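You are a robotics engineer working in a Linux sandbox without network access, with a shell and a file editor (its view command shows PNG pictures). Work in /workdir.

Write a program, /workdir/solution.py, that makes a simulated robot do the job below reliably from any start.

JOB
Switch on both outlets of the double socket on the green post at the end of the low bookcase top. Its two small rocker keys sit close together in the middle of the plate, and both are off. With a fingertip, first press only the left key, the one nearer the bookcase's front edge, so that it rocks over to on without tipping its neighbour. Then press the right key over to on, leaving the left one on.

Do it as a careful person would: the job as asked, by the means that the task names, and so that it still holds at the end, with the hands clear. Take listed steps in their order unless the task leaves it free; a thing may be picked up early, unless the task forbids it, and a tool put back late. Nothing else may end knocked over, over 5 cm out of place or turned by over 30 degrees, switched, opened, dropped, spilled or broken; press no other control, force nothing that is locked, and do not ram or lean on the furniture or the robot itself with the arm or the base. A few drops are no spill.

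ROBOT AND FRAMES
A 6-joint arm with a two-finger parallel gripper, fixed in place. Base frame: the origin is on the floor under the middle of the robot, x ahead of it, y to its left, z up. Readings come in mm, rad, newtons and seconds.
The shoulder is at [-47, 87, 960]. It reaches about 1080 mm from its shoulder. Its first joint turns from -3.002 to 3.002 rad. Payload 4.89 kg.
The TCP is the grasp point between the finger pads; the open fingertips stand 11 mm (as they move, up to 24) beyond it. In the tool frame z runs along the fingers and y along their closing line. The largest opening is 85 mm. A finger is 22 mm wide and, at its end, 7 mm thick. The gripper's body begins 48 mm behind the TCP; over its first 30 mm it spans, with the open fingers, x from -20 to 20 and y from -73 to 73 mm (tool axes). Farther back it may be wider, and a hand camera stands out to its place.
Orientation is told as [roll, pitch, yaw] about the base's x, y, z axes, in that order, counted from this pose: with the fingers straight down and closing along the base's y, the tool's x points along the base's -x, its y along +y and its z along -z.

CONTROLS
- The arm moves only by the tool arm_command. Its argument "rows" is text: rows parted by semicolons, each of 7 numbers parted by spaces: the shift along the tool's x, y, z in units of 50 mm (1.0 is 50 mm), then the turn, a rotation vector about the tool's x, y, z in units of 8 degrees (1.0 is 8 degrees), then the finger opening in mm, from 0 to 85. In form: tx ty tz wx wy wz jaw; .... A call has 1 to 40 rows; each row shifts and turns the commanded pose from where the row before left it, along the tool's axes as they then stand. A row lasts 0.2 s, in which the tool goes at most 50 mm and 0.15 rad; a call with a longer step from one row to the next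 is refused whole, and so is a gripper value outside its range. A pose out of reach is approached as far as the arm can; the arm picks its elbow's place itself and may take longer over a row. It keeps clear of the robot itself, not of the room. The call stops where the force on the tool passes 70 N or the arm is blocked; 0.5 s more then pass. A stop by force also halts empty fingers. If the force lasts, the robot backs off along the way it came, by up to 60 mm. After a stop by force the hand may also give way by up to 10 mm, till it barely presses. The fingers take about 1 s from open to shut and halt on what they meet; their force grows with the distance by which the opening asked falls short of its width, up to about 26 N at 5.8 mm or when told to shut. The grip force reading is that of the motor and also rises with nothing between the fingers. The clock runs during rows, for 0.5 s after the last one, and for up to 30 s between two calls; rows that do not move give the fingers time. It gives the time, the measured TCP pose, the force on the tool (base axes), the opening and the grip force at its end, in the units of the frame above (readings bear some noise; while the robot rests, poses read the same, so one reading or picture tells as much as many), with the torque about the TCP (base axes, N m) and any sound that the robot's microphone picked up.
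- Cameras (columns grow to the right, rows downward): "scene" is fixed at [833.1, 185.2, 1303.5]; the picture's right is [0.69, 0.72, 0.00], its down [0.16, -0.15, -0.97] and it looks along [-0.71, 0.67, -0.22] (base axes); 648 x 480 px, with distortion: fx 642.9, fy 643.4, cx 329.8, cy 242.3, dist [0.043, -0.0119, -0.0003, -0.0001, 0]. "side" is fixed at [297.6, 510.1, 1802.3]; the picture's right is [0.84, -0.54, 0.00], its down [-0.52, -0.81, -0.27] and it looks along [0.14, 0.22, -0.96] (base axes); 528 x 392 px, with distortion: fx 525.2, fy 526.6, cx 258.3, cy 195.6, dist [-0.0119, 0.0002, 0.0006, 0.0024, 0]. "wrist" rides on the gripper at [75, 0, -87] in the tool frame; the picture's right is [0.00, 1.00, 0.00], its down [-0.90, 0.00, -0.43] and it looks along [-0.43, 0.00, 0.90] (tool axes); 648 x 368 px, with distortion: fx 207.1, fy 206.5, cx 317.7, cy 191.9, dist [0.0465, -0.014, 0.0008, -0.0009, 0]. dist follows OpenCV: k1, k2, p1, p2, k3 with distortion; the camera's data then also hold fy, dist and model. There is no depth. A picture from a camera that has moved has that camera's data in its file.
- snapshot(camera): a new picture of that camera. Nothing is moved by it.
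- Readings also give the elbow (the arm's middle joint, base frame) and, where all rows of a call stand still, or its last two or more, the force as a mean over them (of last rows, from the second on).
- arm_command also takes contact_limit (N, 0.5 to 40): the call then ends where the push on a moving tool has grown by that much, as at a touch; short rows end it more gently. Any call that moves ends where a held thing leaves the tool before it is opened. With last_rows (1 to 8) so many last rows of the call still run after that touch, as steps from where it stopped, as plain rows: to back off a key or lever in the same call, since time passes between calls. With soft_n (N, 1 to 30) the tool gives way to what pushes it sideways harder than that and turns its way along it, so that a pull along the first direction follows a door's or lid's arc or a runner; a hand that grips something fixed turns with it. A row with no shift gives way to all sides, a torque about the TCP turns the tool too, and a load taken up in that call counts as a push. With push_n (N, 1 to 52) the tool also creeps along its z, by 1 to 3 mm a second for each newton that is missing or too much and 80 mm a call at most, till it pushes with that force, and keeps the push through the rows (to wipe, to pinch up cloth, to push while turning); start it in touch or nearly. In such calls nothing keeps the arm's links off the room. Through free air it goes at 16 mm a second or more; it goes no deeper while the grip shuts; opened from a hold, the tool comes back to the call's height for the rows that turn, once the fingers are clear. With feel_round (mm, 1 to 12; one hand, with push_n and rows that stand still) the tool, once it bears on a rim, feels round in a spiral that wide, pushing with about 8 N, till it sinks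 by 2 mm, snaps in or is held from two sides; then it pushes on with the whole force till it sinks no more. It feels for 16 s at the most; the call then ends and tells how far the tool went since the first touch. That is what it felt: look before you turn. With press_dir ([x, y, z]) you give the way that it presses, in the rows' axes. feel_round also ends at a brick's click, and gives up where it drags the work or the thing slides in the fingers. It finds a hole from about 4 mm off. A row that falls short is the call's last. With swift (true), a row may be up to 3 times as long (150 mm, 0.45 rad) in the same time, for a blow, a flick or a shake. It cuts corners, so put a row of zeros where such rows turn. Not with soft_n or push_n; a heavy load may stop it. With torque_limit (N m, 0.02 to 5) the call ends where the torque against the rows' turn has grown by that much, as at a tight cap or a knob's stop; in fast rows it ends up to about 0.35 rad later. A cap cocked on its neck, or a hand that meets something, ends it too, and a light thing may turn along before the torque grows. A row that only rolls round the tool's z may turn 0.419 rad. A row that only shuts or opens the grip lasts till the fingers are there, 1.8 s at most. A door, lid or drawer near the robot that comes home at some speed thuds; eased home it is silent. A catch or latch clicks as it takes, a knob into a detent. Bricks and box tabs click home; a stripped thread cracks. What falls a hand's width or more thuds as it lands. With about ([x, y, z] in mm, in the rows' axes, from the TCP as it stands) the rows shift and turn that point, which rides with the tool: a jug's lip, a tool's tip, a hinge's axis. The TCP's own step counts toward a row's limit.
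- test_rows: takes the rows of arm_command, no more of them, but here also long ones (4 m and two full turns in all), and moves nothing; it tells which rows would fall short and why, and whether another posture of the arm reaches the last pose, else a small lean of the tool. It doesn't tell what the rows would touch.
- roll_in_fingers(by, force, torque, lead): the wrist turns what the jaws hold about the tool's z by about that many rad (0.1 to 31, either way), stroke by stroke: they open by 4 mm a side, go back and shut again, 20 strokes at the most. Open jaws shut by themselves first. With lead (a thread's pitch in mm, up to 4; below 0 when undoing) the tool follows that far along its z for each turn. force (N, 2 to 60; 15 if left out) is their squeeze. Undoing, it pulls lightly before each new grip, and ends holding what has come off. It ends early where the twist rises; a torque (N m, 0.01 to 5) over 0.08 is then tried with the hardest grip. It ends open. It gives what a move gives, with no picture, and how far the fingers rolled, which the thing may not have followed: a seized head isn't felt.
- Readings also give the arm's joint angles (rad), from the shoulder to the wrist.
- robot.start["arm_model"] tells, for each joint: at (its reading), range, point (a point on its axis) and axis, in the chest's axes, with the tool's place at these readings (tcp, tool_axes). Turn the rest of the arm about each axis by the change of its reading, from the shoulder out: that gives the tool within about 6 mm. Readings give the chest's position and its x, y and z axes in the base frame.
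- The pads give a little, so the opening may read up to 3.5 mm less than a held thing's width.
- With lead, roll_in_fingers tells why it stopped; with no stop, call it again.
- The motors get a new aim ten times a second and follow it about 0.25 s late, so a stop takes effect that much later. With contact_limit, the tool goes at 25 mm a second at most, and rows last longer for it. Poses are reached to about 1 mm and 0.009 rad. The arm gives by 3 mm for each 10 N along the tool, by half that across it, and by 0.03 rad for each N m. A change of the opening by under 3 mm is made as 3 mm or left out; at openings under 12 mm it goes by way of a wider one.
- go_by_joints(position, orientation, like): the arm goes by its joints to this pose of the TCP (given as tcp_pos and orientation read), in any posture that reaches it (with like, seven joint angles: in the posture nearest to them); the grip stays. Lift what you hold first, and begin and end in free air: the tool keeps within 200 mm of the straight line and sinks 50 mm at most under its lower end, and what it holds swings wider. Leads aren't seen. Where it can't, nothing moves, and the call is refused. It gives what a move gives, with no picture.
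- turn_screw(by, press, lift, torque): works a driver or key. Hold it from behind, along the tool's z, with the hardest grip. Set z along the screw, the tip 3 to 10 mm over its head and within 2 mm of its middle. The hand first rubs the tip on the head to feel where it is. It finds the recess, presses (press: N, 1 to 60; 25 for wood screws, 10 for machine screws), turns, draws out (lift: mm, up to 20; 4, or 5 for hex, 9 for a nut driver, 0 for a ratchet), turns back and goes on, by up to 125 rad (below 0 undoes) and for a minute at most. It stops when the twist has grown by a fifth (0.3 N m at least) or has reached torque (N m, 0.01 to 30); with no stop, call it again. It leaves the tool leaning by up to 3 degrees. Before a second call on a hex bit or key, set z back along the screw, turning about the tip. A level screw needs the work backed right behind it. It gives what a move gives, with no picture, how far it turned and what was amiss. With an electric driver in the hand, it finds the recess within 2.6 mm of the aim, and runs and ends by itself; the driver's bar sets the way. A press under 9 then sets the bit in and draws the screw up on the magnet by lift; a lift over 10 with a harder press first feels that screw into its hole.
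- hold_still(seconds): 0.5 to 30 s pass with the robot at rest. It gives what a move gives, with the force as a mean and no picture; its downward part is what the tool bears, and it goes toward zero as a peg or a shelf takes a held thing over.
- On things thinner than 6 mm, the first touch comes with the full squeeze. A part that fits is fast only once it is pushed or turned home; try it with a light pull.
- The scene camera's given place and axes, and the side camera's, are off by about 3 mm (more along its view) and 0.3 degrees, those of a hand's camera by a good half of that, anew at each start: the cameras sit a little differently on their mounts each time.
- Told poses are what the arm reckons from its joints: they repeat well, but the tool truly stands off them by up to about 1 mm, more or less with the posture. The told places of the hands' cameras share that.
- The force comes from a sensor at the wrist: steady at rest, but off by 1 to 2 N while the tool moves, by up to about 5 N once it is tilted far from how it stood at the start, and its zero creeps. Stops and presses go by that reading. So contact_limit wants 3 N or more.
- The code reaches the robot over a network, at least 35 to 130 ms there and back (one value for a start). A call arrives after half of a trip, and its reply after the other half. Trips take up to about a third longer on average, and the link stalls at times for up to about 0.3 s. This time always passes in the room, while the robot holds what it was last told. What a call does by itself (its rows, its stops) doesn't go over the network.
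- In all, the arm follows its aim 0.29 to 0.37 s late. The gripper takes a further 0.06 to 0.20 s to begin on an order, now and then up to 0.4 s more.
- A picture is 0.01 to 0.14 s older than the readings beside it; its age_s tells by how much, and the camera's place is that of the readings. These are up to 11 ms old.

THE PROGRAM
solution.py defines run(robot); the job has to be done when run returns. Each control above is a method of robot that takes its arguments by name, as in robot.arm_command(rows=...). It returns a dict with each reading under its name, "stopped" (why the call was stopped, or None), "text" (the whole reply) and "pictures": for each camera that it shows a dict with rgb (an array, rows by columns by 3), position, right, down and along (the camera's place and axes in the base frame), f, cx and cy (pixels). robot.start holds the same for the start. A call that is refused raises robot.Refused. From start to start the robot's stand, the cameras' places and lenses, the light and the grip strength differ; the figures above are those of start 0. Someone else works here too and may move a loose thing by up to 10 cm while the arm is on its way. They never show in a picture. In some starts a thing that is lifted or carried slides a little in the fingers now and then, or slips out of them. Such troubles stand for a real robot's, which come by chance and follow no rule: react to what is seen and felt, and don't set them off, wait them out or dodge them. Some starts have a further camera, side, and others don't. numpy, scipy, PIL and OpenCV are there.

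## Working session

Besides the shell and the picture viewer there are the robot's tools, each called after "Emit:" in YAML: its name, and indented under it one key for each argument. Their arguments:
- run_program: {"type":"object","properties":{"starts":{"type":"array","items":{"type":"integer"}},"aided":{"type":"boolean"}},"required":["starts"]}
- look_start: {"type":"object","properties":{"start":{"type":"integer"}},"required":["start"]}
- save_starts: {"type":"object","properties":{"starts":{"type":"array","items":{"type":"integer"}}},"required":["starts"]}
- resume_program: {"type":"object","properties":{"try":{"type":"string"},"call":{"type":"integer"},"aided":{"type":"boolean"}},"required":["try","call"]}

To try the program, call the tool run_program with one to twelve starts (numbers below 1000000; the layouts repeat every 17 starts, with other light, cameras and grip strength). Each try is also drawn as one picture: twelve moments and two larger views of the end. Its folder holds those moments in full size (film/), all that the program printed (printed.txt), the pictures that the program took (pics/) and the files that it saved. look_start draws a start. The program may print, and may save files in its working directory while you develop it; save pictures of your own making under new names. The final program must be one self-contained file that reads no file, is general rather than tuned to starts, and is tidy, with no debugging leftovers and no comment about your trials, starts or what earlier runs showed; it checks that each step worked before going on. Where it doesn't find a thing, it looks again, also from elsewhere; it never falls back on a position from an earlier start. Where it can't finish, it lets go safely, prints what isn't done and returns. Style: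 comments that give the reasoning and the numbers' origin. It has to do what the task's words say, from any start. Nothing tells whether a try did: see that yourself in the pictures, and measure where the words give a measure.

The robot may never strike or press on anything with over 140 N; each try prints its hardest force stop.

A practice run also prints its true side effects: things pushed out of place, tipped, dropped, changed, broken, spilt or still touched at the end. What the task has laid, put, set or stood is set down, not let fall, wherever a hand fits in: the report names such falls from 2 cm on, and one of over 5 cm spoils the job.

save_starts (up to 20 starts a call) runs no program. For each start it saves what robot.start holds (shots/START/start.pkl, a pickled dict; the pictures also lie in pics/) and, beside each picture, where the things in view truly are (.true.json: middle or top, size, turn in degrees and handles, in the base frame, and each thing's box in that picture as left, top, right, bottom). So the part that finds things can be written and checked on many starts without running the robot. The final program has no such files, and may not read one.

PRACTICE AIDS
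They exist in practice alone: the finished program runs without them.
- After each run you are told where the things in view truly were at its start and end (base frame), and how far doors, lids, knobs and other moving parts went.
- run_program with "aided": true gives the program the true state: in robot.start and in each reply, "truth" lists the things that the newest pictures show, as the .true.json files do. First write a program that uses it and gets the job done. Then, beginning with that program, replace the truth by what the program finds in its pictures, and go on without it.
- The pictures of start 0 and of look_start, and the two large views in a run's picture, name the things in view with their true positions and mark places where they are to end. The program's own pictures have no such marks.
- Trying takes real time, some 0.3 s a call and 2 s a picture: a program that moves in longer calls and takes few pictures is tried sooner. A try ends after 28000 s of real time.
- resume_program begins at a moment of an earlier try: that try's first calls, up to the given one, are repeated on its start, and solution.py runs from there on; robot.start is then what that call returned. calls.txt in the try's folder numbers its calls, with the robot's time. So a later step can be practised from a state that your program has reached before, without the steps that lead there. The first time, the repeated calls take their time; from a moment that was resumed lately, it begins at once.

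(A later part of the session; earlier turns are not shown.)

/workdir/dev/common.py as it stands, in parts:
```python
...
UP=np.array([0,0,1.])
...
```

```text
joints allow a turn about the tool's z of: [1.571, -4.538]
chest position: [0.1, -0.2, 960.0]
chest axes: [[1.0, 0.0, 0.0], [0.0, 1.0, 0.0], [0.0, 0.0, 1.0]]
heard: click
stopped in row 16: the force on the tool changed by as much as was asked; the commanded pose now lies on the row's line, as far along as the tool got
BACK u n z [-0.77 29.51 -8.13]
go err [0.87 0.83 0.5 ] [-0.   -0.01  0.01] F [0.9, 2.0, -3.2] None q [0.702, 0.904, 0.0, 1.023, 1.782, 0.525, 1.398] elbow [310.1, 221.0, 1223.0]
go err [-0.03 -0.35 -0.4 ] [ 0.  0. -0.] F [0.8, 2.0, -3.2] None q [0.703, 0.764, 0.0, 1.33, 1.958, 0.532, 1.414] elbow [279.8, 194.8, 1267.1]
go err [-1.   -0.2   0.83] [-0.    0.01 -0.  ] F [1.8, 1.8, -2.9] None q [0.71, 0.888, 0.0, 0.915, 1.669, 0.536, 1.419] elbow [306.0, 220.0, 1228.0]
go err [-0.21  0.91 -0.37] [-0. -0. -0.] F [1.2, 1.9, -3.0] None q [0.724, 0.897, 0.0, 0.911, 1.696, 0.524, 1.445] elbow [303.9, 225.0, 1225.1]
PRESS u n z [ 0.82  5.67 -8.07] F [ 1.91  0.21 -3.1 ] None [9.0, 9.0] stopped in row 16: the force on the tool changed by as much as was asked; the commanded pose now lies on the row's line, as far along as the tool got 25.5
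BACK u n z [ 0.85 29.   -7.55]
go err [0.47 0.23 0.  ] [ 0.   -0.01  0.01] F [0.5, 2.1, -2.7] None q [0.702, 0.902, 0.0, 1.031, 1.792, 0.524, 1.401] elbow [310.0, 221.0, 1224.0]
go err [-0.73 -0.35 -0.4 ] [ 0.    0.01 -0.  ] F [1.2, 2.1, -3.0] None q [0.703, 0.764, 0.0, 1.328, 1.957, 0.534, 1.412] elbow [279.8, 196.0, 1266.9]
go err [ 0.19 -0.39  0.  ] [ 0.    0.01 -0.  ] F [1.0, 2.0, -3.3] None q [0.567, 0.84, 0.0, 0.89, 1.375, 0.567, 1.159] elbow [323.1, 176.1, 1244.0]

start 4: the program ran to its end; ended at 34 s after 29 calls; force stops 0; side effects: none; picture: runs/003_start4/film.png
truly, at the start (base frame, mm): post socket first rocker middle [351.0, 765.0, 1006.0], turned to -9.0 degrees (shut -9.0, open 9.0); post socket second rocker middle [367.0, 780.0, 1006.0], turned to -9.0 degrees (shut -9.0, open 9.0)
truly, at the end (base frame, mm): post socket first rocker middle [351.0, 765.0, 1006.0], turned to 9.0 degrees (shut -9.0, open 9.0); post socket second rocker middle [367.0, 780.0, 1006.0], turned to 9.0 degrees (shut -9.0, open 9.0)
truly, parts that move: post socket first rocker turns from -9 (shut) to 9 (open) degrees: -9 at the start, -9 to 9 on the way, 9 at the end; post socket second rocker turns from -9 (shut) to 9 (open) degrees: -9 at the start, -9 to 9 on the way, 9 at the end
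one q [0.695, 0.665, 0.0, 1.515, 2.028, 0.522, 1.395] elbow [257.1, 173.0, 1295.0]
go err [-0.3   0.2  -0.17] [-0.01  0.   -0.  ] F [-2.6, 4.0, -1.9] None q [0.703, 0.707, 0.0, 1.244, 1.803, 0.531, 1.405] elbow [265.8, 184.0, 1283.1]
go err [-0.11  0.01  0.23] [0. 0. 0.] F [-2.4, 2.5, -1.2] None q [0.719, 0.709, 0.0, 1.25, 1.848, 0.531, 1.44] elbow [263.1, 187.0, 1283.0]
PRESS u n z [ 0.19  5.05 -7.18] F [ 1.27 -3.68 -1.1 ] None [9.0, -9.0] stopped in row 17: the force on the tool changed by as much as was asked; the commanded pose now lies on the row's line, as far along as the tool got 17.3
time: 17.3
tcp_pos: [371.3, 745.0, 1001.4]
orientation: [0.007, 1.043, -0.778]
wrist_force: [-1.7, 3.5, -1.1]
ft_torque: [-0.23, -0.11, 0.08]
gripper_width: 0.0
grasp_force: 16.1
joint angles: [0.737, 0.716, 0.0, 1.248, 1.883, 0.529, 1.473]
elbow: [262.0, 192.0, 1280.9]
joints allow a turn about the tool's z of: [1.571, -4.538]
chest position: [-0.1, 0.1, 959.8]
chest axes: [[1.0, 0.0, 0.0], [0.0, 1.0, 0.0], [0.0, 0.0, 1.0]]
heard: click
stopped in row 17: the force on the tool changed by as much as was asked; the commanded pose now lies on the row's line, as far along as the tool got
BACK u n z [-0.26 28.74 -6.78]
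go err [ 0.07  0.23 -0.8 ] [0. 0. 0.] F [-2.5, 3.4, -1.0] None q [0.698, 0.782, 0.0, 1.253, 1.888, 0.532, 1.398] elbow [285.1, 198.0, 1262.2]
go err [ 0.37 -0.05  1.2 ] [ 0.  0. -0.] F [-2.8, 2.9, -1.3] None q [0.696, 0.663, 0.0, 1.51, 2.023, 0.531, 1.4] elbow [255.9, 172.9, 1295.1]
go err [-0.1   0.2  -0.97] [-0.01  0.   -0.  ] F [-1.9, 3.0, -1.3] None q [0.703, 0.761, 0.0, 1.152, 1.765, 0.532, 1.407] elbow [279.0, 195.0, 1268.1]
go err [ 0.09 -0.29  0.93] [ 0.01 -0.01  0.01] F [-2.3, 3.8, -2.0] None q [0.717, 0.761, 0.0, 1.161, 1.812, 0.522, 1.435] elbow [276.1, 198.1, 1268.2]
PRESS u n z [-0.14  4.39 -6.39] F [ 0.99 -3.82 -1.7 ] None [9.0, 9.0] stopped in row 18: the force on the tool changed by as much as was asked; the commanded pose now lies on the row's line, as far along as the tool got 28.1
BACK u n z [-0.56 27.72 -6.49]
go err [0.87 0.13 0.5 ] [-0. -0. -0.] F [-1.8, 3.7, -1.0] None q [0.696, 0.784, 0.0, 1.248, 1.876, 0.529, 1.395] elbow [285.0, 198.0, 1260.9]
go err [-0.23 -0.55 -0.3 ] [ 0. -0. -0.] F [-3.1, 3.5, -1.7] None q [0.696, 0.663, 0.0, 1.515, 2.028, 0.529, 1.398] elbow [256.1, 173.0, 1295.1]
go err [-0.81 -0.09  0.2 ] [-0.    0.01 -0.  ] F [-2.6, 3.2, -1.6] None q [0.555, 0.7, 0.0, 1.127, 1.456, 0.574, 1.14] elbow [288.9, 149.7, 1285.3]

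start 5: the program ran to its end; ended at 32 s after 29 calls; force stops 0; side effects: none; picture: runs/003_start5/film.png
truly, at the start (base frame, mm): post socket first rocker middle [351.0, 835.0, 1006.0], turned to -9.0 degrees (shut -9.0, open 9.0); post socket second rocker middle [367.0, 851.0, 1006.0], turned to -9.0 degrees (shut -9.0, open 9.0)
truly, at the end (base frame, mm): post socket first rocker middle [351.0, 835.0, 1006.0], turned to 9.0 degrees (shut -9.0, open 9.0); post socket second rocker middle [367.0, 851.0, 1006.0], turned to 9.0 degrees (shut -9.0, open 9.0)
truly, parts that move: post socket first rocker turns from -9 (shut) to 9 (open) degrees: -9 at the start, -9 to 9 on the way, 9 at the end; post socket second rocker turns from -9 (shut) to 9 (open) degrees: -9 at the start, -9 to 9 on the way, 9 at the end
 [ 0. -0.  0.] F [0.5, 0.9, 0.0] None q [0.77, 0.791, 0.0, 1.316, 2.089, 0.522, 1.548] elbow [272.0, 214.9, 1259.1]
go err [ 0.4   0.4  -0.97] [-0.  0.  0.] F [1.2, 0.8, 0.2] None q [0.77, 0.855, 0.0, 1.011, 1.833, 0.525, 1.534] elbow [285.0, 227.9, 1239.0]
go err [-0.41 -0.39  0.33] [-0.  0.  0.] F [1.0, 0.6, 0.5] None q [0.785, 0.857, 0.0, 1.011, 1.864, 0.524, 1.567] elbow [282.0, 232.0, 1237.9]
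PRESS u n z [ 0.22  4.83 -7.18] F [0.99 1.27 0.  ] None [9.0, -9.0] stopped in row 17: the force on the tool changed by as much as was asked; the commanded pose now lies on the row's line, as far along as the tool got 16.4
time: 16.4
tcp_pos: [371.2, 815.2, 1001.3]
orientation: [-0.002, 1.047, -0.785]
wrist_force: [1.6, -0.2, 0.0]
ft_torque: [-0.04, 0.04, 0.22]
gripper_width: 0.0
grasp_force: 34.7
joint angles: [0.801, 0.867, 0.0, 1.0, 1.892, 0.524, 1.6]
elbow: [281.1, 238.1, 1235.0]
joints allow a turn about the tool's z of: [1.396, -4.538]
chest position: [0.1, 0.1, 960.0]
chest axes: [[1.0, 0.0, 0.0], [0.0, 1.0, 0.0], [0.0, 0.0, 1.0]]
heard: click
stopped in row 17: the force on the tool changed by as much as was asked; the commanded pose now lies on the row's line, as far along as the tool got
BACK u n z [-0.13 28.37 -6.93]
go err [ 0.07 -0.87  0.3 ] [ 0.01  0.   -0.  ] F [1.3, 0.3, -0.3] None q [0.764, 0.92, 0.0, 1.025, 1.92, 0.524, 1.543] elbow [299.1, 239.1, 1218.0]
go err [-0.03 -0.05 -0.6 ] [0. 0. 0.] F [0.2, 0.6, -0.3] None q [0.77, 0.792, 0.0, 1.311, 2.082, 0.524, 1.543] elbow [271.9, 215.9, 1257.9]
go err [-0.1   0.5   0.33] [-0.  0.  0.] F [0.6, 1.1, 0.3] None q [0.771, 0.916, 0.0, 0.892, 1.777, 0.527, 1.534] elbow [297.0, 240.1, 1218.9]
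go err [0.69 0.01 0.13] [-0.  0.  0.] F [1.0, -0.3, -0.2] None q [0.785, 0.922, 0.0, 0.89, 1.808, 0.525, 1.566] elbow [294.9, 243.9, 1216.9]
PRESS u n z [ 0.6   4.76 -7.35] F [ 1.13  0.28 -0.5 ] None [9.0, 9.0] stopped in row 17: the force on the tool changed by as much as was asked; the commanded pose now lies on the row's line, as far along as the tool got 26.4
BACK u n z [ 0.32 28.38 -7.58]
go err [0.47 0.13 0.3 ] [-0.  0.  0.] F [0.7, 0.7, 0.6] None q [0.764, 0.925, 0.0, 1.011, 1.899, 0.524, 1.527] elbow [299.8, 240.1, 1215.8]
go err [-0.93 -0.35  0.5 ] [ 0.   -0.   -0.01] F [1.4, 0.7, 0.4] None q [0.771, 0.791, 0.0, 1.318, 2.091, 0.522, 1.555] elbow [272.0, 215.0, 1259.1]
go err [ 0.69  0.31 -0.2 ] [-0.  0.  0.] F [0.6, 0.5, 0.0] None q [0.628, 0.836, 0.0, 0.92, 1.491, 0.545, 1.262] elbow [311.1, 190.9, 1244.9]

start 7: the program ran to its end; ended at 33 s after 29 calls; force stops 0; side effects: none; picture: runs/003_start7/film.png
truly, at the start (base frame, mm): post socket first rocker middle [351.0, 765.0, 1006.0], turned to -9.0 degrees (shut -9.0, open 9.0); post socket second rocker middle [367.0, 780.0, 1006.0], turned to -9.0 degrees (shut -9.0, open 9.0)
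truly, at the end (base frame, mm): post socket first rocker middle [351.0, 765.0, 1006.0], turned to 9.0 degrees (shut -9.0, open 9.0); post socket second rocker middle [367.0, 780.0, 1006.0], turned to 9.0 degrees (shut -9.0, open 9.0)
truly, parts that move: post socket first rocker turns from -9 (shut) to 9 (open) degrees: -9 at the start, -9 to 9 on the way, 9 at the end; post socket second rocker turns from -9 (shut) to 9 (open) degrees: -9 at the start, -9 to 9 on the way, 9 at the end
2.6, 4.7, 4.7] None q [0.696, 0.665, 0.0, 1.508, 2.021, 0.529, 1.389] elbow [257.0, 174.1, 1293.9]
go err [ 0.   -0.1  -0.47] [ 0.  0. -0.] F [-2.7, 4.9, 4.7] None q [0.702, 0.705, 0.0, 1.253, 1.819, 0.529, 1.41] elbow [266.1, 182.8, 1284.1]
go err [-0.21  0.11  0.13] [ 0.  0. -0.] F [-2.3, 4.9, 4.8] None q [0.719, 0.709, 0.0, 1.25, 1.848, 0.529, 1.442] elbow [264.1, 188.0, 1283.0]
PRESS u n z [ 0.19  5.82 -7.33] F [ 1.2  -4.74  4.9 ] None [9.0, -9.0] stopped in row 16: the force on the tool changed by as much as was asked; the commanded pose now lies on the row's line, as far along as the tool got 17.3
time: 17.3
tcp_pos: [371.8, 744.4, 1001.2]
orientation: [-0.002, 1.045, -0.789]
wrist_force: [-2.5, 4.2, 4.9]
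ft_torque: [-0.83, -0.71, 0.03]
gripper_width: 0.0
grasp_force: 19.7
joint angles: [0.735, 0.716, 0.0, 1.248, 1.88, 0.527, 1.475]
elbow: [262.1, 192.1, 1280.8]
joints allow a turn about the tool's z of: [1.571, -4.538]
chest position: [-0.1, -0.1, 960.0]
chest axes: [[1.0, 0.0, 0.0], [0.0, 1.0, 0.0], [0.0, 0.0, 1.0]]
heard: click
stopped in row 16: the force on the tool changed by as much as was asked; the commanded pose now lies on the row's line, as far along as the tool got
BACK u n z [-0.24 29.29 -6.98]
go err [ 0.17 -0.27 -0.3 ] [ 0.  0. -0.] F [-2.4, 4.9, 5.0] None q [0.698, 0.78, 0.0, 1.255, 1.885, 0.531, 1.4] elbow [285.0, 197.0, 1262.0]
go err [ 0.27 -0.05 -0.3 ] [ 0.01  0.   -0.  ] F [-2.4, 4.6, 5.4] None q [0.696, 0.663, 0.0, 1.515, 2.035, 0.531, 1.403] elbow [256.0, 173.0, 1295.2]
go err [-0.6   0.2   0.23] [-0.01  0.    0.  ] F [-2.7, 4.9, 4.8] None q [0.705, 0.761, 0.0, 1.147, 1.754, 0.532, 1.396] elbow [279.1, 195.0, 1267.8]
go err [0.59 0.11 0.33] [ 0.  0. -0.] F [-2.3, 4.7, 4.9] None q [0.719, 0.763, 0.0, 1.155, 1.805, 0.529, 1.442] elbow [275.9, 199.1, 1267.1]
PRESS u n z [ 0.54  5.33 -7.51] F [ 1.34 -4.45  4.9 ] None [9.0, 9.0] stopped in row 17: the force on the tool changed by as much as was asked; the commanded pose now lies on the row's line, as far along as the tool got 27.6
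BACK u n z [ 1.06 29.15 -7.58]
go err [-0.63 -0.47  0.1 ] [ 0.  0. -0.] F [-2.3, 4.8, 4.8] None q [0.698, 0.778, 0.0, 1.258, 1.888, 0.531, 1.401] elbow [283.9, 197.2, 1263.0]
go err [-0.03  0.45  0.2 ] [0. 0. 0.] F [-2.3, 4.9, 4.9] None q [0.698, 0.665, 0.0, 1.51, 2.023, 0.531, 1.396] elbow [255.9, 174.1, 1294.8]
go err [ 1.19 -0.39 -0.3 ] [-0.  0.  0.] F [-2.7, 4.5, 4.6] None q [0.552, 0.707, 0.0, 1.121, 1.443, 0.571, 1.122] elbow [291.0, 150.9, 1283.2]

start 8: the program ran to its end; ended at 33 s after 29 calls; force stops 0; side effects: none; picture: runs/003_start8/film.png
truly, at the start (base frame, mm): post socket first rocker middle [351.0, 835.0, 1006.0], turned to -9.0 degrees (shut -9.0, open 9.0); post socket second rocker middle [367.0, 851.0, 1006.0], turned to -9.0 degrees (shut -9.0, open 9.0)
truly, at the end (base frame, mm): post socket first rocker middle [351.0, 835.0, 1006.0], turned to 9.0 degrees (shut -9.0, open 9.0); post socket second rocker middle [367.0, 851.0, 1006.0], turned to 9.0 degrees (shut -9.0, open 9.0)
truly, parts that move: post socket first rocker turns from -9 (shut) to 9 (open) degrees: -9 at the start, -9 to 9 on the way, 9 at the end; post socket second rocker turns from -9 (shut) to 9 (open) degrees: -9 at the start, -9 to 9 on the way, 9 at the end
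-0.1, 1.2] None q [0.768, 0.794, 0.0, 1.314, 2.084, 0.518, 1.543] elbow [273.0, 214.9, 1258.3]
go err [-0.3   1.    0.33] [-0.  0. -0.] F [0.0, -0.7, 0.7] None q [0.771, 0.853, 0.0, 1.011, 1.836, 0.527, 1.543] elbow [284.9, 228.0, 1240.0]
go err [-0.71 -0.09  0.53] [0. 0. 0.] F [0.6, 0.0, 0.7] None q [0.785, 0.855, 0.0, 1.016, 1.874, 0.527, 1.571] elbow [281.9, 232.1, 1239.1]
PRESS u n z [-0.06  5.04 -7.1 ] F [-0.28  0.99  1.  ] None [9.0, -9.0] stopped in row 17: the force on the tool changed by as much as was asked; the commanded pose now lies on the row's line, as far along as the tool got 17.3
time: 17.3
tcp_pos: [371.1, 814.8, 1001.4]
orientation: [0.012, 1.046, -0.775]
wrist_force: [0.5, -0.9, 1.0]
ft_torque: [-0.06, -0.08, -0.03]
gripper_width: 0.0
grasp_force: 31.5
joint angles: [0.801, 0.866, 0.0, 1.007, 1.906, 0.527, 1.602]
elbow: [279.9, 236.8, 1236.1]
joints allow a turn about the tool's z of: [1.396, -4.538]
chest position: [0.1, -0.1, 959.8]
chest axes: [[1.0, 0.0001, 0.0], [-0.0001, 1.0, 0.0], [0.0, 0.0, 1.0]]
heard: click
stopped in row 17: the force on the tool changed by as much as was asked; the commanded pose now lies on the row's line, as far along as the tool got
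BACK u n z [-0.62 28.38 -7.3 ]
go err [0.77 0.13 0.1 ] [-0.  0. -0.] F [0.1, -0.3, 1.2] None q [0.764, 0.925, 0.0, 1.009, 1.895, 0.525, 1.527] elbow [300.0, 240.1, 1216.1]
go err [-0.43 -0.35  0.2 ] [ 0.  0. -0.] F [0.1, 0.4, 0.9] None q [0.771, 0.791, 0.0, 1.314, 2.082, 0.525, 1.548] elbow [272.0, 215.1, 1258.9]
go err [-0.5   0.1  -0.17] [-0.   -0.01 -0.  ] F [-0.5, 0.1, 0.8] None q [0.77, 0.916, 0.0, 0.897, 1.778, 0.518, 1.536] elbow [296.9, 240.1, 1219.1]
go err [ 0.19 -0.29 -0.07] [0.   0.   0.01] F [0.1, -0.6, 0.6] None q [0.785, 0.92, 0.0, 0.897, 1.819, 0.525, 1.569] elbow [294.1, 244.2, 1217.8]
PRESS u n z [ 0.51  5.19 -7.33] F [-0.21  0.92  1.4 ] None [9.0, 9.0] stopped in row 17: the force on the tool changed by as much as was asked; the commanded pose now lies on the row's line, as far along as the tool got 27.7
BACK u n z [ 0.3  28.31 -7.83]
go err [0.37 0.23 1.4 ] [ 0.  0. -0.] F [0.6, 0.1, 1.9] None q [0.766, 0.923, 0.0, 1.011, 1.897, 0.525, 1.529] elbow [300.0, 240.0, 1215.9]
go err [ 0.37 -0.55 -1.  ] [ 0.  0. -0.] F [0.0, -0.3, 1.0] None q [0.77, 0.792, 0.0, 1.312, 2.082, 0.525, 1.545] elbow [271.8, 216.0, 1258.0]
go err [ 0.19  0.01 -0.4 ] [-0.   -0.01 -0.  ] F [1.1, 0.1, 0.0] None q [0.628, 0.836, 0.0, 0.92, 1.485, 0.541, 1.26] elbow [311.1, 190.9, 1244.9]

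start 10: the program ran to its end; ended at 32 s after 29 calls; force stops 0; side effects: none; picture: runs/003_start10/film.png
truly, at the start (base frame, mm): post socket first rocker middle [351.0, 765.0, 1006.0], turned to -9.0 degrees (shut -9.0, open 9.0); post socket second rocker middle [367.0, 780.0, 1006.0], turned to -9.0 degrees (shut -9.0, open 9.0)
truly, at the end (base frame, mm): post socket first rocker middle [351.0, 765.0, 1006.0], turned to 9.0 degrees (shut -9.0, open 9.0); post socket second rocker middle [367.0, 780.0, 1006.0], turned to 9.0 degrees (shut -9.0, open 9.0)
truly, parts that move: post socket first rocker turns from -9 (shut) to 9 (open) degrees: -9 at the start, -9 to 9 on the way, 9 at the end; post socket second rocker turns from -9 (shut) to 9 (open) degrees: -9 at the start, -9 to 9 on the way, 9 at the end
0, 0.5] None q [0.696, 0.661, 0.0, 1.518, 2.04, 0.531, 1.403] elbow [256.1, 173.1, 1295.1]
go err [ 0.6  -0.   -0.07] [-0.    0.   -0.01] F [0.2, -0.4, -0.9] None q [0.702, 0.707, 0.0, 1.243, 1.803, 0.534, 1.408] elbow [266.2, 184.0, 1283.0]
go err [-0.31  0.21 -0.27] [ 0.   -0.01  0.  ] F [0.3, 0.2, 0.2] None q [0.717, 0.71, 0.0, 1.251, 1.847, 0.52, 1.435] elbow [263.8, 187.1, 1281.9]
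PRESS u n z [ 0.6   5.52 -6.87] F [-0.07  0.92  0.3 ] None [9.0, -9.0] stopped in row 16: the force on the tool changed by as much as was asked; the commanded pose now lies on the row's line, as far along as the tool got 16.6
time: 16.6
tcp_pos: [371.9, 744.9, 1001.4]
orientation: [0.003, 1.055, -0.784]
wrist_force: [0.6, -0.7, 0.3]
ft_torque: [-0.06, 0.02, 0.0]
gripper_width: 0.0
grasp_force: 34.1
joint angles: [0.733, 0.717, 0.0, 1.248, 1.88, 0.518, 1.47]
elbow: [263.1, 191.9, 1280.1]
joints allow a turn about the tool's z of: [1.571, -4.538]
chest position: [-0.1, -0.0, 960.0]
chest axes: [[1.0, 0.0, 0.0], [0.0, 1.0, 0.0], [0.0, 0.0, 1.0]]
heard: click
stopped in row 16: the force on the tool changed by as much as was asked; the commanded pose now lies on the row's line, as far along as the tool got
BACK u n z [ 0.55 29.34 -6.44]
go err [ 0.27  0.03 -0.6 ] [-0.  0.  0.] F [0.4, -0.4, 0.0] None q [0.698, 0.782, 0.0, 1.253, 1.883, 0.531, 1.395] elbow [284.9, 197.9, 1262.2]
go err [-0.63 -0.65  0.3 ] [0. 0. 0.] F [-0.3, 0.1, 0.3] None q [0.696, 0.661, 0.0, 1.517, 2.033, 0.529, 1.398] elbow [256.0, 173.1, 1295.0]
go err [-0.1   0.8  -0.27] [-0.01  0.   -0.01] F [-0.1, -0.2, -0.1] None q [0.705, 0.763, 0.0, 1.145, 1.759, 0.534, 1.407] elbow [278.9, 196.0, 1267.1]
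go err [-0.31  0.21 -0.07] [0. 0. 0.] F [0.3, -0.2, 0.2] None q [0.719, 0.763, 0.0, 1.157, 1.806, 0.529, 1.438] elbow [275.9, 198.9, 1266.9]
PRESS u n z [ 0.47  4.76 -7.48] F [ 0.14  1.13 -0.2 ] None [9.0, 9.0] stopped in row 18: the force on the tool changed by as much as was asked; the commanded pose now lies on the row's line, as far along as the tool got 26.9
BACK u n z [ 0.54 28.45 -7.28]
go err [-0.33  0.23 -0.8 ] [0. 0. 0.] F [0.5, 0.0, 0.5] None q [0.698, 0.782, 0.0, 1.255, 1.887, 0.529, 1.396] elbow [284.9, 198.0, 1262.0]
go err [ 0.17 -0.95  0.5 ] [ 0.  0. -0.] F [0.2, -0.7, 0.5] None q [0.696, 0.661, 0.0, 1.513, 2.025, 0.532, 1.4] elbow [256.3, 173.0, 1295.0]
go err [-0.01  0.01 -0.2 ] [-0.    0.   -0.01] F [-0.1, 0.1, 0.3] None q [0.553, 0.705, 0.0, 1.122, 1.445, 0.572, 1.133] elbow [291.1, 150.9, 1283.9]

start 12: the program ran to its end; ended at 35 s after 29 calls; force stops 0; side effects: none; picture: runs/003_start12/film.png
truly, at the start (base frame, mm): post socket first rocker middle [351.0, 765.0, 1006.0], turned to -9.0 degrees (shut -9.0, open 9.0); post socket second rocker middle [366.0, 780.0, 1006.0], turned to -9.0 degrees (shut -9.0, open 9.0)
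truly, at the end (base frame, mm): post socket first rocker middle [351.0, 765.0, 1006.0], turned to 9.0 degrees (shut -9.0, open 9.0); post socket second rocker middle [366.0, 780.0, 1006.0], turned to 9.0 degrees (shut -9.0, open 9.0)
truly, parts that move: post socket first rocker turns from -9 (shut) to 9 (open) degrees: -9 at the start, -9 to 9 on the way, 9 at the end; post socket second rocker turns from -9 (shut) to 9 (open) degrees: -9 at the start, -9 to 9 on the way, 9 at the end
[0.6, 0.6, 0.3] None q [0.696, 0.661, 0.0, 1.518, 2.042, 0.527, 1.405] elbow [256.1, 172.9, 1294.9]
go err [ 0.1   0.5  -0.77] [ 0.    0.   -0.01] F [0.3, 0.2, -0.2] None q [0.703, 0.707, 0.0, 1.246, 1.81, 0.531, 1.41] elbow [265.9, 184.0, 1283.0]
go err [ 0.29 -0.69  0.23] [-0.   -0.    0.01] F [0.6, -0.2, -0.6] None q [0.717, 0.71, 0.0, 1.246, 1.833, 0.527, 1.424] elbow [264.0, 187.1, 1281.9]
PRESS u n z [-0.04  4.05 -6.83] F [0.92 0.78 0.1 ] None [9.0, -9.0] stopped in row 19: the force on the tool changed by as much as was asked; the commanded pose now lies on the row's line, as far along as the tool got 18.4
time: 18.4
tcp_pos: [370.5, 745.6, 1001.6]
orientation: [0.009, 1.049, -0.773]
wrist_force: [1.2, 0.1, 0.1]
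ft_torque: [-0.03, -0.01, 0.1]
gripper_width: 0.0
grasp_force: 24.8
joint angles: [0.737, 0.717, 0.0, 1.243, 1.871, 0.524, 1.463]
elbow: [261.8, 193.0, 1280.0]
joints allow a turn about the tool's z of: [1.571, -4.538]
chest position: [-0.0, -0.1, 960.0]
chest axes: [[1.0, 0.0001, 0.0], [-0.0001, 1.0, 0.0], [0.0, 0.0, 1.0]]
heard: click
stopped in row 19: the force on the tool changed by as much as was asked; the commanded pose now lies on the row's line, as far along as the tool got
BACK u n z [-0.56 27.31 -6.43]
go err [ 0.37 -0.37 -0.1 ] [ 0.   -0.   -0.01] F [0.9, 0.3, -0.1] None q [0.696, 0.78, 0.0, 1.253, 1.881, 0.529, 1.4] elbow [285.0, 197.1, 1261.9]
go err [ 0.37 -0.65 -0.1 ] [-0. -0.  0.] F [0.4, 1.1, 0.2] None q [0.696, 0.663, 0.0, 1.51, 2.016, 0.529, 1.389] elbow [257.0, 173.0, 1295.0]
go err [-1.    0.3  -0.27] [0.   0.01 0.  ] F [0.1, -0.2, 0.2] None q [0.707, 0.754, 0.0, 1.161, 1.785, 0.538, 1.415] elbow [277.0, 194.2, 1269.9]
go err [0.59 0.01 0.23] [0. 0. 0.] F [0.8, 0.7, -0.2] None q [0.719, 0.763, 0.0, 1.157, 1.81, 0.527, 1.44] elbow [276.0, 199.0, 1266.9]
PRESS u n z [ 0.72  3.2  -6.78] F [0.57 0.85 0.3 ] None [9.0, 9.0] stopped in row 17: the force on the tool changed by as much as was asked; the commanded pose now lies on the row's line, as far along as the tool got 29.2
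BACK u n z [ 0.29 26.67 -6.93]
go err [-0.13 -0.17  0.2 ] [-0.  0. -0.] F [0.9, 0.7, 0.3] None q [0.698, 0.78, 0.0, 1.251, 1.88, 0.531, 1.4] elbow [285.0, 197.0, 1262.1]
go err [ 0.57 -0.35  0.2 ] [-0. -0. -0.] F [0.4, 0.6, 0.4] None q [0.696, 0.665, 0.0, 1.508, 2.016, 0.531, 1.391] elbow [256.9, 172.9, 1294.0]
go err [-0.31 -0.29 -0.6 ] [-0.  0. -0.] F [0.5, 0.0, -0.1] None q [0.553, 0.705, 0.0, 1.124, 1.443, 0.569, 1.124] elbow [291.0, 149.9, 1283.8]

start 14: the program ran to its end; ended at 34 s after 29 calls; force stops 0; side effects: none; picture: runs/003_start14/film.png
truly, at the start (base frame, mm): post socket first rocker middle [351.0, 835.0, 1006.0], turned to -9.0 degrees (shut -9.0, open 9.0); post socket second rocker middle [367.0, 851.0, 1006.0], turned to -9.0 degrees (shut -9.0, open 9.0)
truly, at the end (base frame, mm): post socket first rocker middle [351.0, 835.0, 1006.0], turned to 9.0 degrees (shut -9.0, open 9.0); post socket second rocker middle [367.0, 851.0, 1006.0], turned to 9.0 degrees (shut -9.0, open 9.0)
truly, parts that move: post socket first rocker turns from -9 (shut) to 9 (open) degrees: -9 at the start, -9 to 9 on the way, 9 at the end; post socket second rocker turns from -9 (shut) to 9 (open) degrees: -9 at the start, -9 to 9 on the way, 9 at the end
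0.77, 0.792, 0.0, 1.311, 2.077, 0.525, 1.543] elbow [272.0, 216.0, 1258.1]
go err [ 0.    0.7  -0.17] [-0.01  0.   -0.  ] F [2.4, -2.3, 2.0] None q [0.771, 0.855, 0.0, 1.007, 1.827, 0.527, 1.536] elbow [284.9, 228.0, 1238.8]
go err [-0.21  0.01  0.13] [ 0.   -0.    0.01] F [3.6, -2.7, 1.9] None q [0.785, 0.857, 0.0, 1.016, 1.874, 0.522, 1.566] elbow [282.0, 231.9, 1238.0]
PRESS u n z [ 0.38  4.25 -7.07] F [-0.21  4.31  1.8 ] None [9.0, -9.0] stopped in row 18: the force on the tool changed by as much as was asked; the commanded pose now lies on the row's line, as far along as the tool got 17.1
time: 17.1
tcp_pos: [370.9, 815.7, 1001.3]
orientation: [0.014, 1.051, -0.771]
wrist_force: [2.9, -3.2, 1.8]
ft_torque: [0.06, 0.08, -0.04]
gripper_width: 0.0
grasp_force: 25.0
joint angles: [0.801, 0.867, 0.0, 1.005, 1.904, 0.522, 1.6]
elbow: [280.1, 238.0, 1234.9]
joints allow a turn about the tool's z of: [1.396, -4.538]
chest position: [0.1, 0.0, 960.1]
chest axes: [[1.0, 0.0001, 0.0], [-0.0001, 1.0, 0.0], [0.0, 0.0, 1.0]]
heard: click
stopped in row 18: the force on the tool changed by as much as was asked; the commanded pose now lies on the row's line, as far along as the tool got
BACK u n z [ 0.38 27.87 -7.07]
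go err [-0.13 -0.27  0.6 ] [ 0.    0.   -0.01] F [2.7, -3.1, 2.8] None q [0.764, 0.922, 0.0, 1.018, 1.908, 0.524, 1.539] elbow [298.9, 240.0, 1216.9]
go err [ 0.27 -0.55 -0.4 ] [0. 0. 0.] F [3.2, -2.2, 2.2] None q [0.77, 0.792, 0.0, 1.314, 2.082, 0.524, 1.541] elbow [271.9, 215.0, 1259.0]
go err [-0.8   0.7  -0.37] [-0.  0.  0.] F [2.7, -2.8, 2.0] None q [0.771, 0.916, 0.0, 0.895, 1.778, 0.527, 1.536] elbow [297.0, 240.0, 1219.0]
go err [ 0.09 -0.39  0.33] [-0.  0.  0.] F [2.8, -3.6, 2.5] None q [0.784, 0.922, 0.0, 0.892, 1.808, 0.525, 1.564] elbow [294.2, 243.9, 1216.9]
PRESS u n z [ 0.6   4.76 -7.33] F [0.64 5.02 2.1 ] None [9.0, 9.0] stopped in row 19: the force on the tool changed by as much as was asked; the commanded pose now lies on the row's line, as far along as the tool got 28.0
BACK u n z [ 0.24 28.16 -6.98]
go err [ 0.37 -0.07  0.7 ] [-0.  0.  0.] F [3.2, -2.6, 3.4] None q [0.764, 0.923, 0.0, 1.012, 1.901, 0.524, 1.527] elbow [300.0, 239.9, 1216.1]
go err [-0.53  0.45 -0.9 ] [ 0.   -0.   -0.01] F [2.9, -3.2, 2.5] None q [0.771, 0.794, 0.0, 1.314, 2.087, 0.52, 1.552] elbow [272.1, 216.0, 1258.1]
go err [-0.61 -0.59  0.6 ] [ 0.01 -0.    0.  ] F [2.6, -2.8, 1.7] None q [0.628, 0.827, 0.0, 0.934, 1.503, 0.541, 1.267] elbow [309.0, 190.1, 1247.1]

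start 15: the program ran to its end; ended at 32 s after 29 calls; force stops 0; side effects: none; picture: runs/003_start15/film.png
truly, at the start (base frame, mm): post socket first rocker middle [351.0, 835.0, 1006.0], turned to -9.0 degrees (shut -9.0, open 9.0); post socket second rocker middle [367.0, 851.0, 1006.0], turned to -9.0 degrees (shut -9.0, open 9.0)
truly, at the end (base frame, mm): post socket first rocker middle [351.0, 835.0, 1006.0], turned to 9.0 degrees (shut -9.0, open 9.0); post socket second rocker middle [367.0, 851.0, 1006.0], turned to 9.0 degrees (shut -9.0, open 9.0)
truly, parts that move: post socket first rocker turns from -9 (shut) to 9 (open) degrees: -9 at the start, -9 to 9 on the way, 9 at the end; post socket second rocker turns from -9 (shut) to 9 (open) degrees: -9 at the start, -9 to 9 on the way, 9 at the end
, 0.791, 0.0, 1.312, 2.073, 0.525, 1.539] elbow [272.0, 215.0, 1258.9]
go err [ 0.2   0.6  -0.77] [-0.01  0.01  0.  ] F [-4.1, 2.4, -1.0] None q [0.771, 0.855, 0.0, 1.007, 1.827, 0.529, 1.532] elbow [285.1, 227.9, 1238.9]
go err [-0.61  0.01  0.53] [ 0.01 -0.01  0.  ] F [-3.9, 2.5, -0.9] None q [0.785, 0.855, 0.0, 1.023, 1.888, 0.517, 1.58] elbow [282.2, 230.8, 1239.1]
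PRESS u n z [-0.17  3.61 -6.79] F [-1.06 -3.75 -1.1 ] None [9.0, -9.0] stopped in row 18: the force on the tool changed by as much as was asked; the commanded pose now lies on the row's line, as far along as the tool got 16.6
time: 16.6
tcp_pos: [369.9, 815.6, 1001.5]
orientation: [0.009, 1.054, -0.784]
wrist_force: [-3.4, 1.9, -1.1]
ft_torque: [-0.05, -0.14, -0.09]
gripper_width: 0.0
grasp_force: 15.9
joint angles: [0.801, 0.864, 0.0, 1.016, 1.923, 0.517, 1.614]
elbow: [279.9, 237.0, 1235.9]
joints allow a turn about the tool's z of: [1.396, -4.538]
chest position: [-0.1, -0.1, 960.1]
chest axes: [[1.0, 0.0, 0.0], [0.0, 1.0, 0.0], [0.0, 0.0, 1.0]]
heard: click
stopped in row 18: the force on the tool changed by as much as was asked; the commanded pose now lies on the row's line, as far along as the tool got
BACK u n z [-0.42 27.15 -5.74]
go err [ 0.17  0.13 -0.2 ] [-0.01  0.    0.  ] F [-4.0, 2.8, -0.3] None q [0.766, 0.927, 0.0, 1.004, 1.887, 0.525, 1.52] elbow [299.9, 241.1, 1215.0]
go err [-0.33  0.05 -0.3 ] [ 0.01  0.   -0.  ] F [-3.9, 2.6, -1.1] None q [0.771, 0.791, 0.0, 1.316, 2.094, 0.525, 1.555] elbow [272.1, 216.1, 1259.0]
go err [-0.5   0.1  -0.27] [0. 0. 0.] F [-4.4, 2.3, -1.2] None q [0.771, 0.913, 0.0, 0.901, 1.787, 0.525, 1.538] elbow [296.0, 239.1, 1219.9]
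go err [0.49 0.51 0.83] [-0.  0.  0.] F [-3.7, 2.4, -0.8] None q [0.785, 0.923, 0.0, 0.887, 1.805, 0.525, 1.566] elbow [295.0, 244.1, 1216.9]
PRESS u n z [ 0.67  3.42 -6.53] F [-0.92 -3.46 -1.  ] None [9.0, 9.0] stopped in row 17: the force on the tool changed by as much as was asked; the commanded pose now lies on the row's line, as far along as the tool got 26.7
BACK u n z [ 0.17 27.39 -6.48]
go err [-0.13 -0.07 -0.4 ] [-0.  0.  0.] F [-3.8, 2.9, -0.7] None q [0.766, 0.923, 0.0, 1.014, 1.902, 0.525, 1.527] elbow [299.8, 240.1, 1216.0]
go err [ 0.07  0.55 -0.2 ] [-0.   -0.01 -0.01] F [-4.0, 3.0, -1.0] None q [0.77, 0.794, 0.0, 1.309, 2.077, 0.518, 1.548] elbow [273.0, 216.1, 1257.9]
go err [ 0.39 -0.59  1.  ] [0. 0. 0.] F [-4.3, 2.7, -0.7] None q [0.627, 0.829, 0.0, 0.93, 1.501, 0.545, 1.267] elbow [310.2, 189.9, 1247.0]
```

```bash
cd /workdir; grep -c "click" runs/003_*/printed.txt | tr '\n' ' '; cat > dev/geo.py <<'E'
import numpy as np,cv2,pickle,glob
np.set_printoptions(suppress=True,precision=2,linewidth=160)
u=np.array([1,1,0])/2**.5; n=np.array([1,-1,0])/2**.5; UP=np.array([0,0,1.])
def project(pic,P):
    R=np.array([pic['right'],pic['down'],pic['along']]); c=(np.asarray(P)-pic['position'])@R.T
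    x,y=c[...,0]/c[...,2],c[...,1]/c[...,2]; k1,k2,p1,p2,k3=pic['dist']; r=x*x+y*y; g=1+r*(k1+r*(k2+r*k3))
    return np.stack([pic['f']*(x*g+2*p1*x*y+p2*(r+2*x*x))+pic['cx'],pic['fy']*(y*g+p1*(r+2*y*y)+2*p2*x*y)+pic['cy']],-1)
def rect(pic,c,x0,x1,z0,z1,s,d=0):
    X,Z=np.meshgrid(np.arange(x0,x1,1/s),np.arange(z1,z0,-1/s))
    q=project(pic,c+X[...,None]*u+Z[...,None]*UP+d*n).astype('f4')
    return cv2.remap(pic['rgb'],q[...,0],q[...,1],cv2.INTER_CUBIC)
def load(i): return pickle.load(open(f'/workdir/runs/003_start{i}/log.pkl','rb'))
IDS=[0,1,2,3,4,5,7,8,10,12,14,15]
E
python3 -c "
import sys; sys.path.insert(0,'dev')
from geo import *
rows=[]
for i in (0,3,7,12):
    L={l['tag']:l for l in load(i)['log']}
    rows.append(np.hstack([cv2.resize(L[t]['pic']['rgb'],(540,306),interpolation=cv2.INTER_AREA) for t in ('far','near1','left1')]))
cv2.imwrite('dev/w.png',np.vstack(rows)[...,::-1])
rows=[]
for i in IDS[::2]:
    D=load(i);L={l['tag']:l for l in D['log']}
    rows.append(np.hstack([rect(L[t]['pic'],D['c'],-30,22,-22,16,5,4) for t in ('near0','near1','near2','left0','left1','left2')]))
cv2.imwrite('dev/k.png',np.clip(np.vstack(rows)[...,::-1]*1.4,0,255))
"
```

```text
runs/003_start0/printed.txt:1 runs/003_start1/printed.txt:1 runs/003_start10/printed.txt:1 runs/003_start12/printed.txt:1 runs/003_start14/printed.txt:1 runs/003_start15/printed.txt:1 runs/003_start2/printed.txt:1 runs/003_start3/printed.txt:1 runs/003_start4/printed.txt:1 runs/003_start5/printed.txt:1 runs/003_start7/printed.txt:1 runs/003_start8/printed.txt:1 [ WARN:0@0.423] global loadsave.cpp:1063 imwrite_ Unsupported depth image for selected encoder is fallbacked to CV_8U.
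```

View /workdir/dev/w.png

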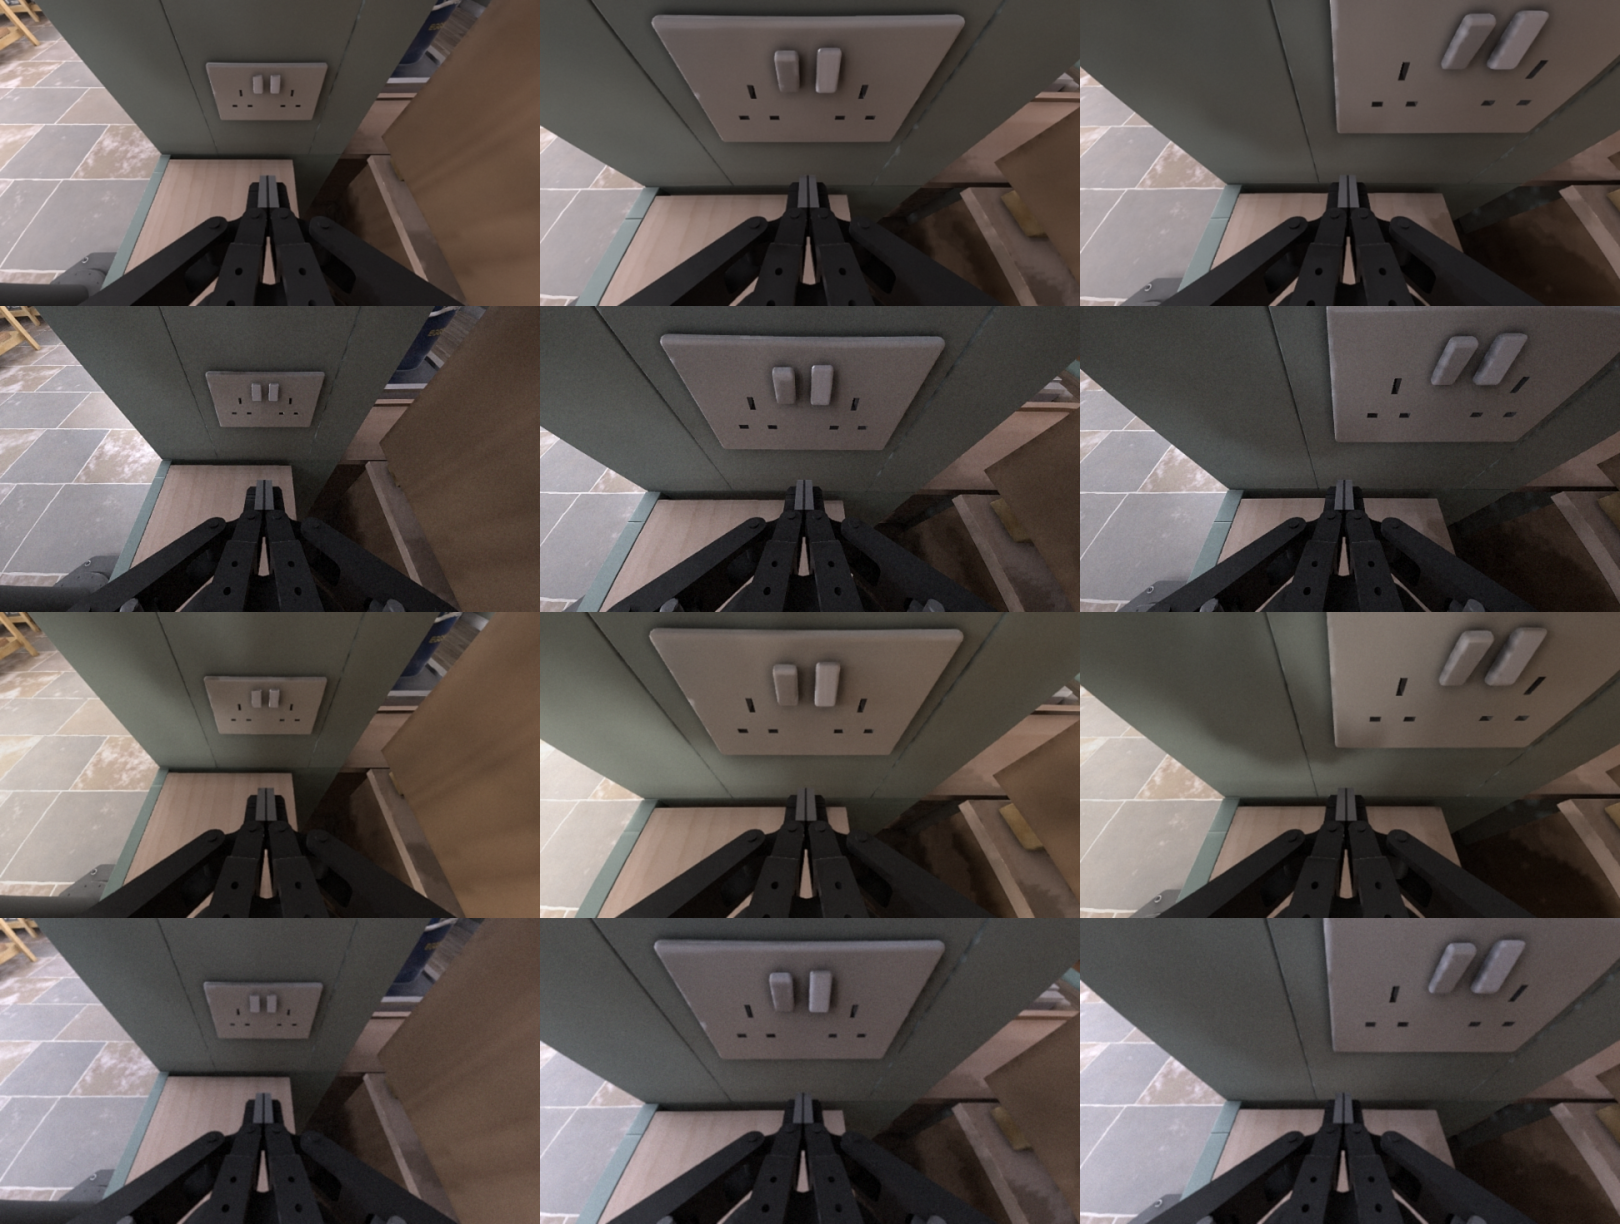

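View /workdir/dev/k.png

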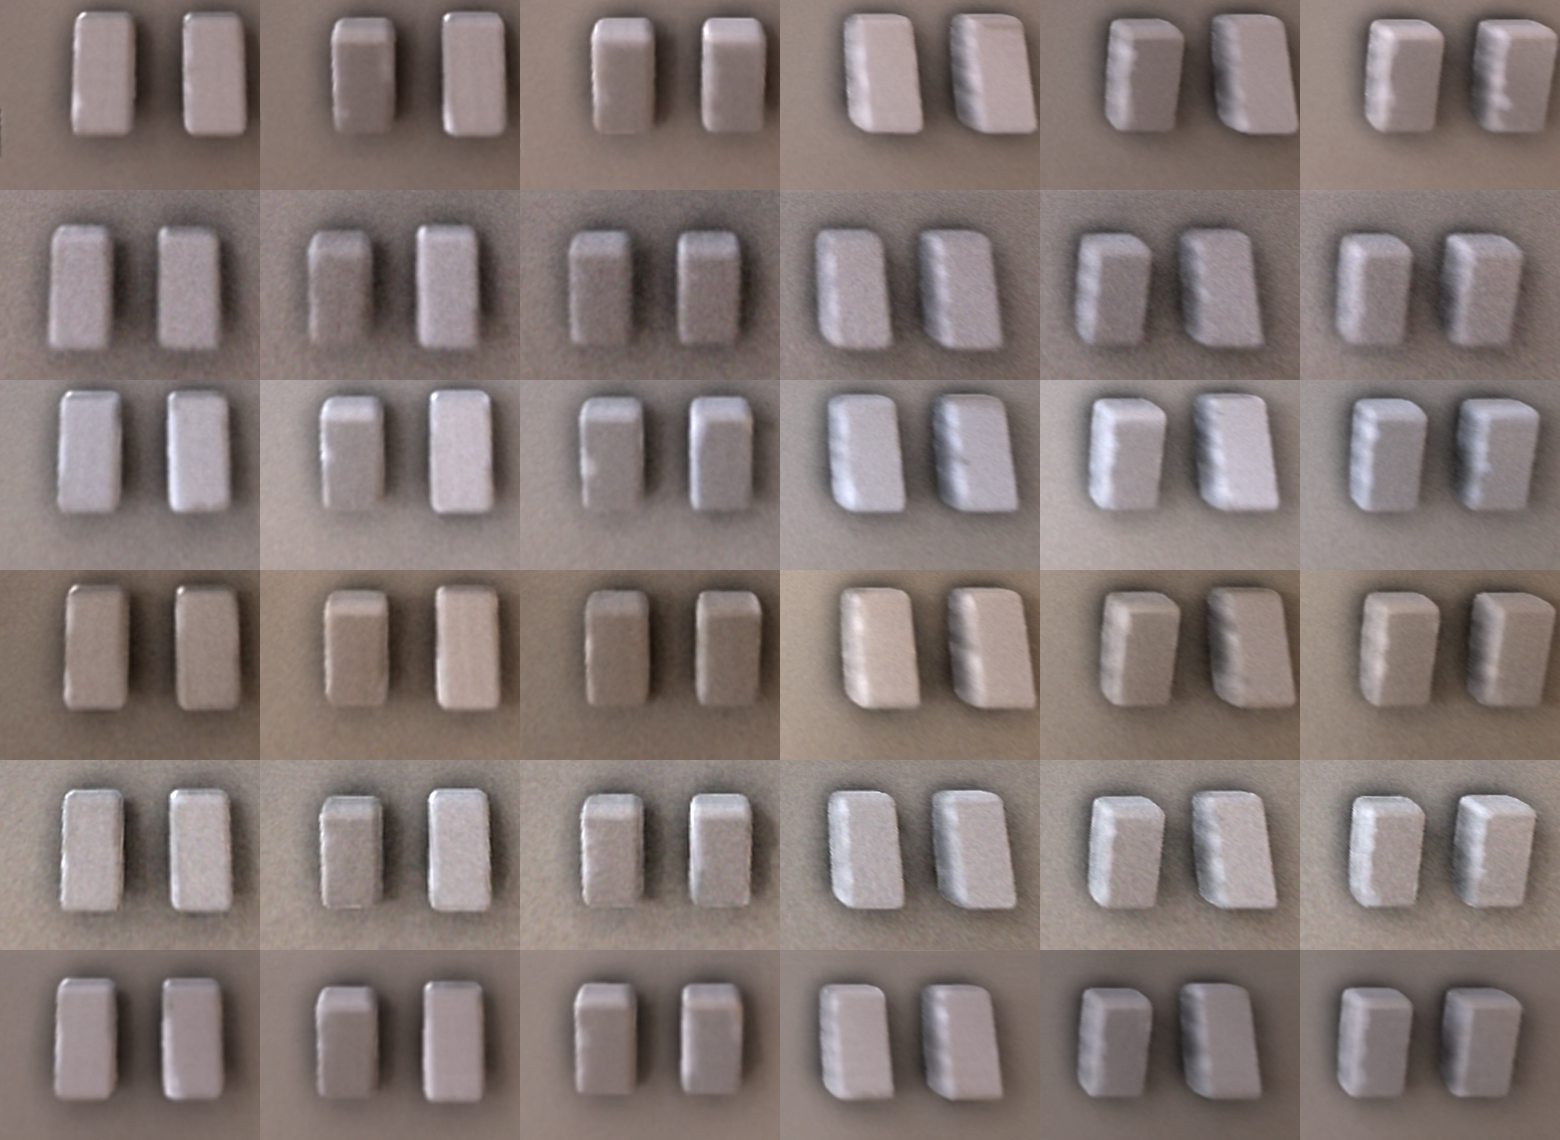

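```bash
cd /workdir; python3 -c "
import sys; sys.path.insert(0,'dev')
from geo import *
D=load(10);L={l['tag']:l for l in D['log']}
im=rect(L['near0']['pic'],D['c'],-85,85,-75,35,5,0).copy()
im=np.clip(im*1.4,0,255).astype('uint8')
for x in range(-80,81,10):
    cv2.line(im,((x+85)*5,0),((x+85)*5,12),(255,255,0));cv2.putText(im,str(x),((x+85)*5-10,25),0,.4,(255,255,0))
for z in range(-70,31,10):
    cv2.line(im,(0,(35-z)*5),(12,(35-z)*5),(255,255,0));cv2.putText(im,str(z),(14,(35-z)*5+4),0,.4,(255,255,0))
rows=[]
for i in (0,2,3,12):
    L={l['tag']:l for l in load(i)['log']}
    rows.append(np.hstack([cv2.resize(L[t]['pic']['rgb'][160:260,268:374],None,fx=4,fy=4,interpolation=cv2.INTER_CUBIC) for t in ('hover0','press0')]))
o=np.clip(np.vstack([np.hstack(rows[:2]),np.hstack(rows[2:])])*1.5,0,255).astype('uint8')
cv2.imwrite('dev/k.png',im[...,::-1]);cv2.imwrite('dev/w.png',o[...,::-1])
for i in IDS:
    D=load(i);p=D['log'][0]['pic']; t,R=D['log'][0]['pose']
    print(i,p['rgb'].shape,p['f'],p['cx'],p['cy'],p['dist'],R.T@(p['position']-t),R.T@p['along'])
"
```

```text
0 (368, 648, 3) 207.1 317.7 191.9 [ 0.05 -0.01  0.   -0.    0.  ] [ 74.39   0.39 -88.29] [-0.43  0.    0.9 ]
1 (368, 648, 3) 207.1 317.7 191.9 [ 0.05 -0.01  0.   -0.    0.  ] [ 74.83   0.4  -87.21] [-0.43  0.    0.9 ]
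2 (368, 648, 3) 207.1 317.7 191.9 [ 0.05 -0.01  0.   -0.    0.  ] [ 75.09   0.05 -86.73] [-0.43 -0.    0.9 ]
3 (368, 648, 3) 207.1 317.7 191.9 [ 0.05 -0.01  0.   -0.    0.  ] [ 74.87  -0.66 -87.63] [-0.43  0.    0.9 ]
4 (368, 648, 3) 207.1 317.7 191.9 [ 0.05 -0.01  0.   -0.    0.  ] [ 74.93  -0.26 -86.81] [-0.43  0.    0.9 ]
5 (368, 648, 3) 207.1 317.7 191.9 [ 0.05 -0.01  0.   -0.    0.  ] [ 74.63   0.51 -87.65] [-0.43 -0.    0.9 ]
7 (368, 648, 3) 207.1 317.7 191.9 [ 0.05 -0.01  0.   -0.    0.  ] [ 75.31  -0.79 -87.1 ] [-0.43  0.    0.9 ]
8 (368, 648, 3) 207.1 317.7 191.9 [ 0.05 -0.01  0.   -0.    0.  ] [ 75.27   0.45 -87.66] [-0.43 -0.    0.9 ]
10 (368, 648, 3) 207.1 317.7 191.9 [ 0.05 -0.01  0.   -0.    0.  ] [ 74.54  -0.17 -87.79] [-0.43  0.    0.9 ]
12 (368, 648, 3) 207.1 317.7 191.9 [ 0.05 -0.01  0.   -0.    0.  ] [ 75.15  -0.09 -87.02] [-0.43  0.    0.9 ]
14 (368, 648, 3) 207.1 317.7 191.9 [ 0.05 -0.01  0.   -0.    0.  ] [ 74.52  -0.78 -87.83] [-0.43  0.    0.9 ]
15 (368, 648, 3) 207.1 317.7 191.9 [ 0.05 -0.01  0.   -0.    0.  ] [ 74.95  -0.58 -86.94] [-0.43  0.    0.9 ]
```

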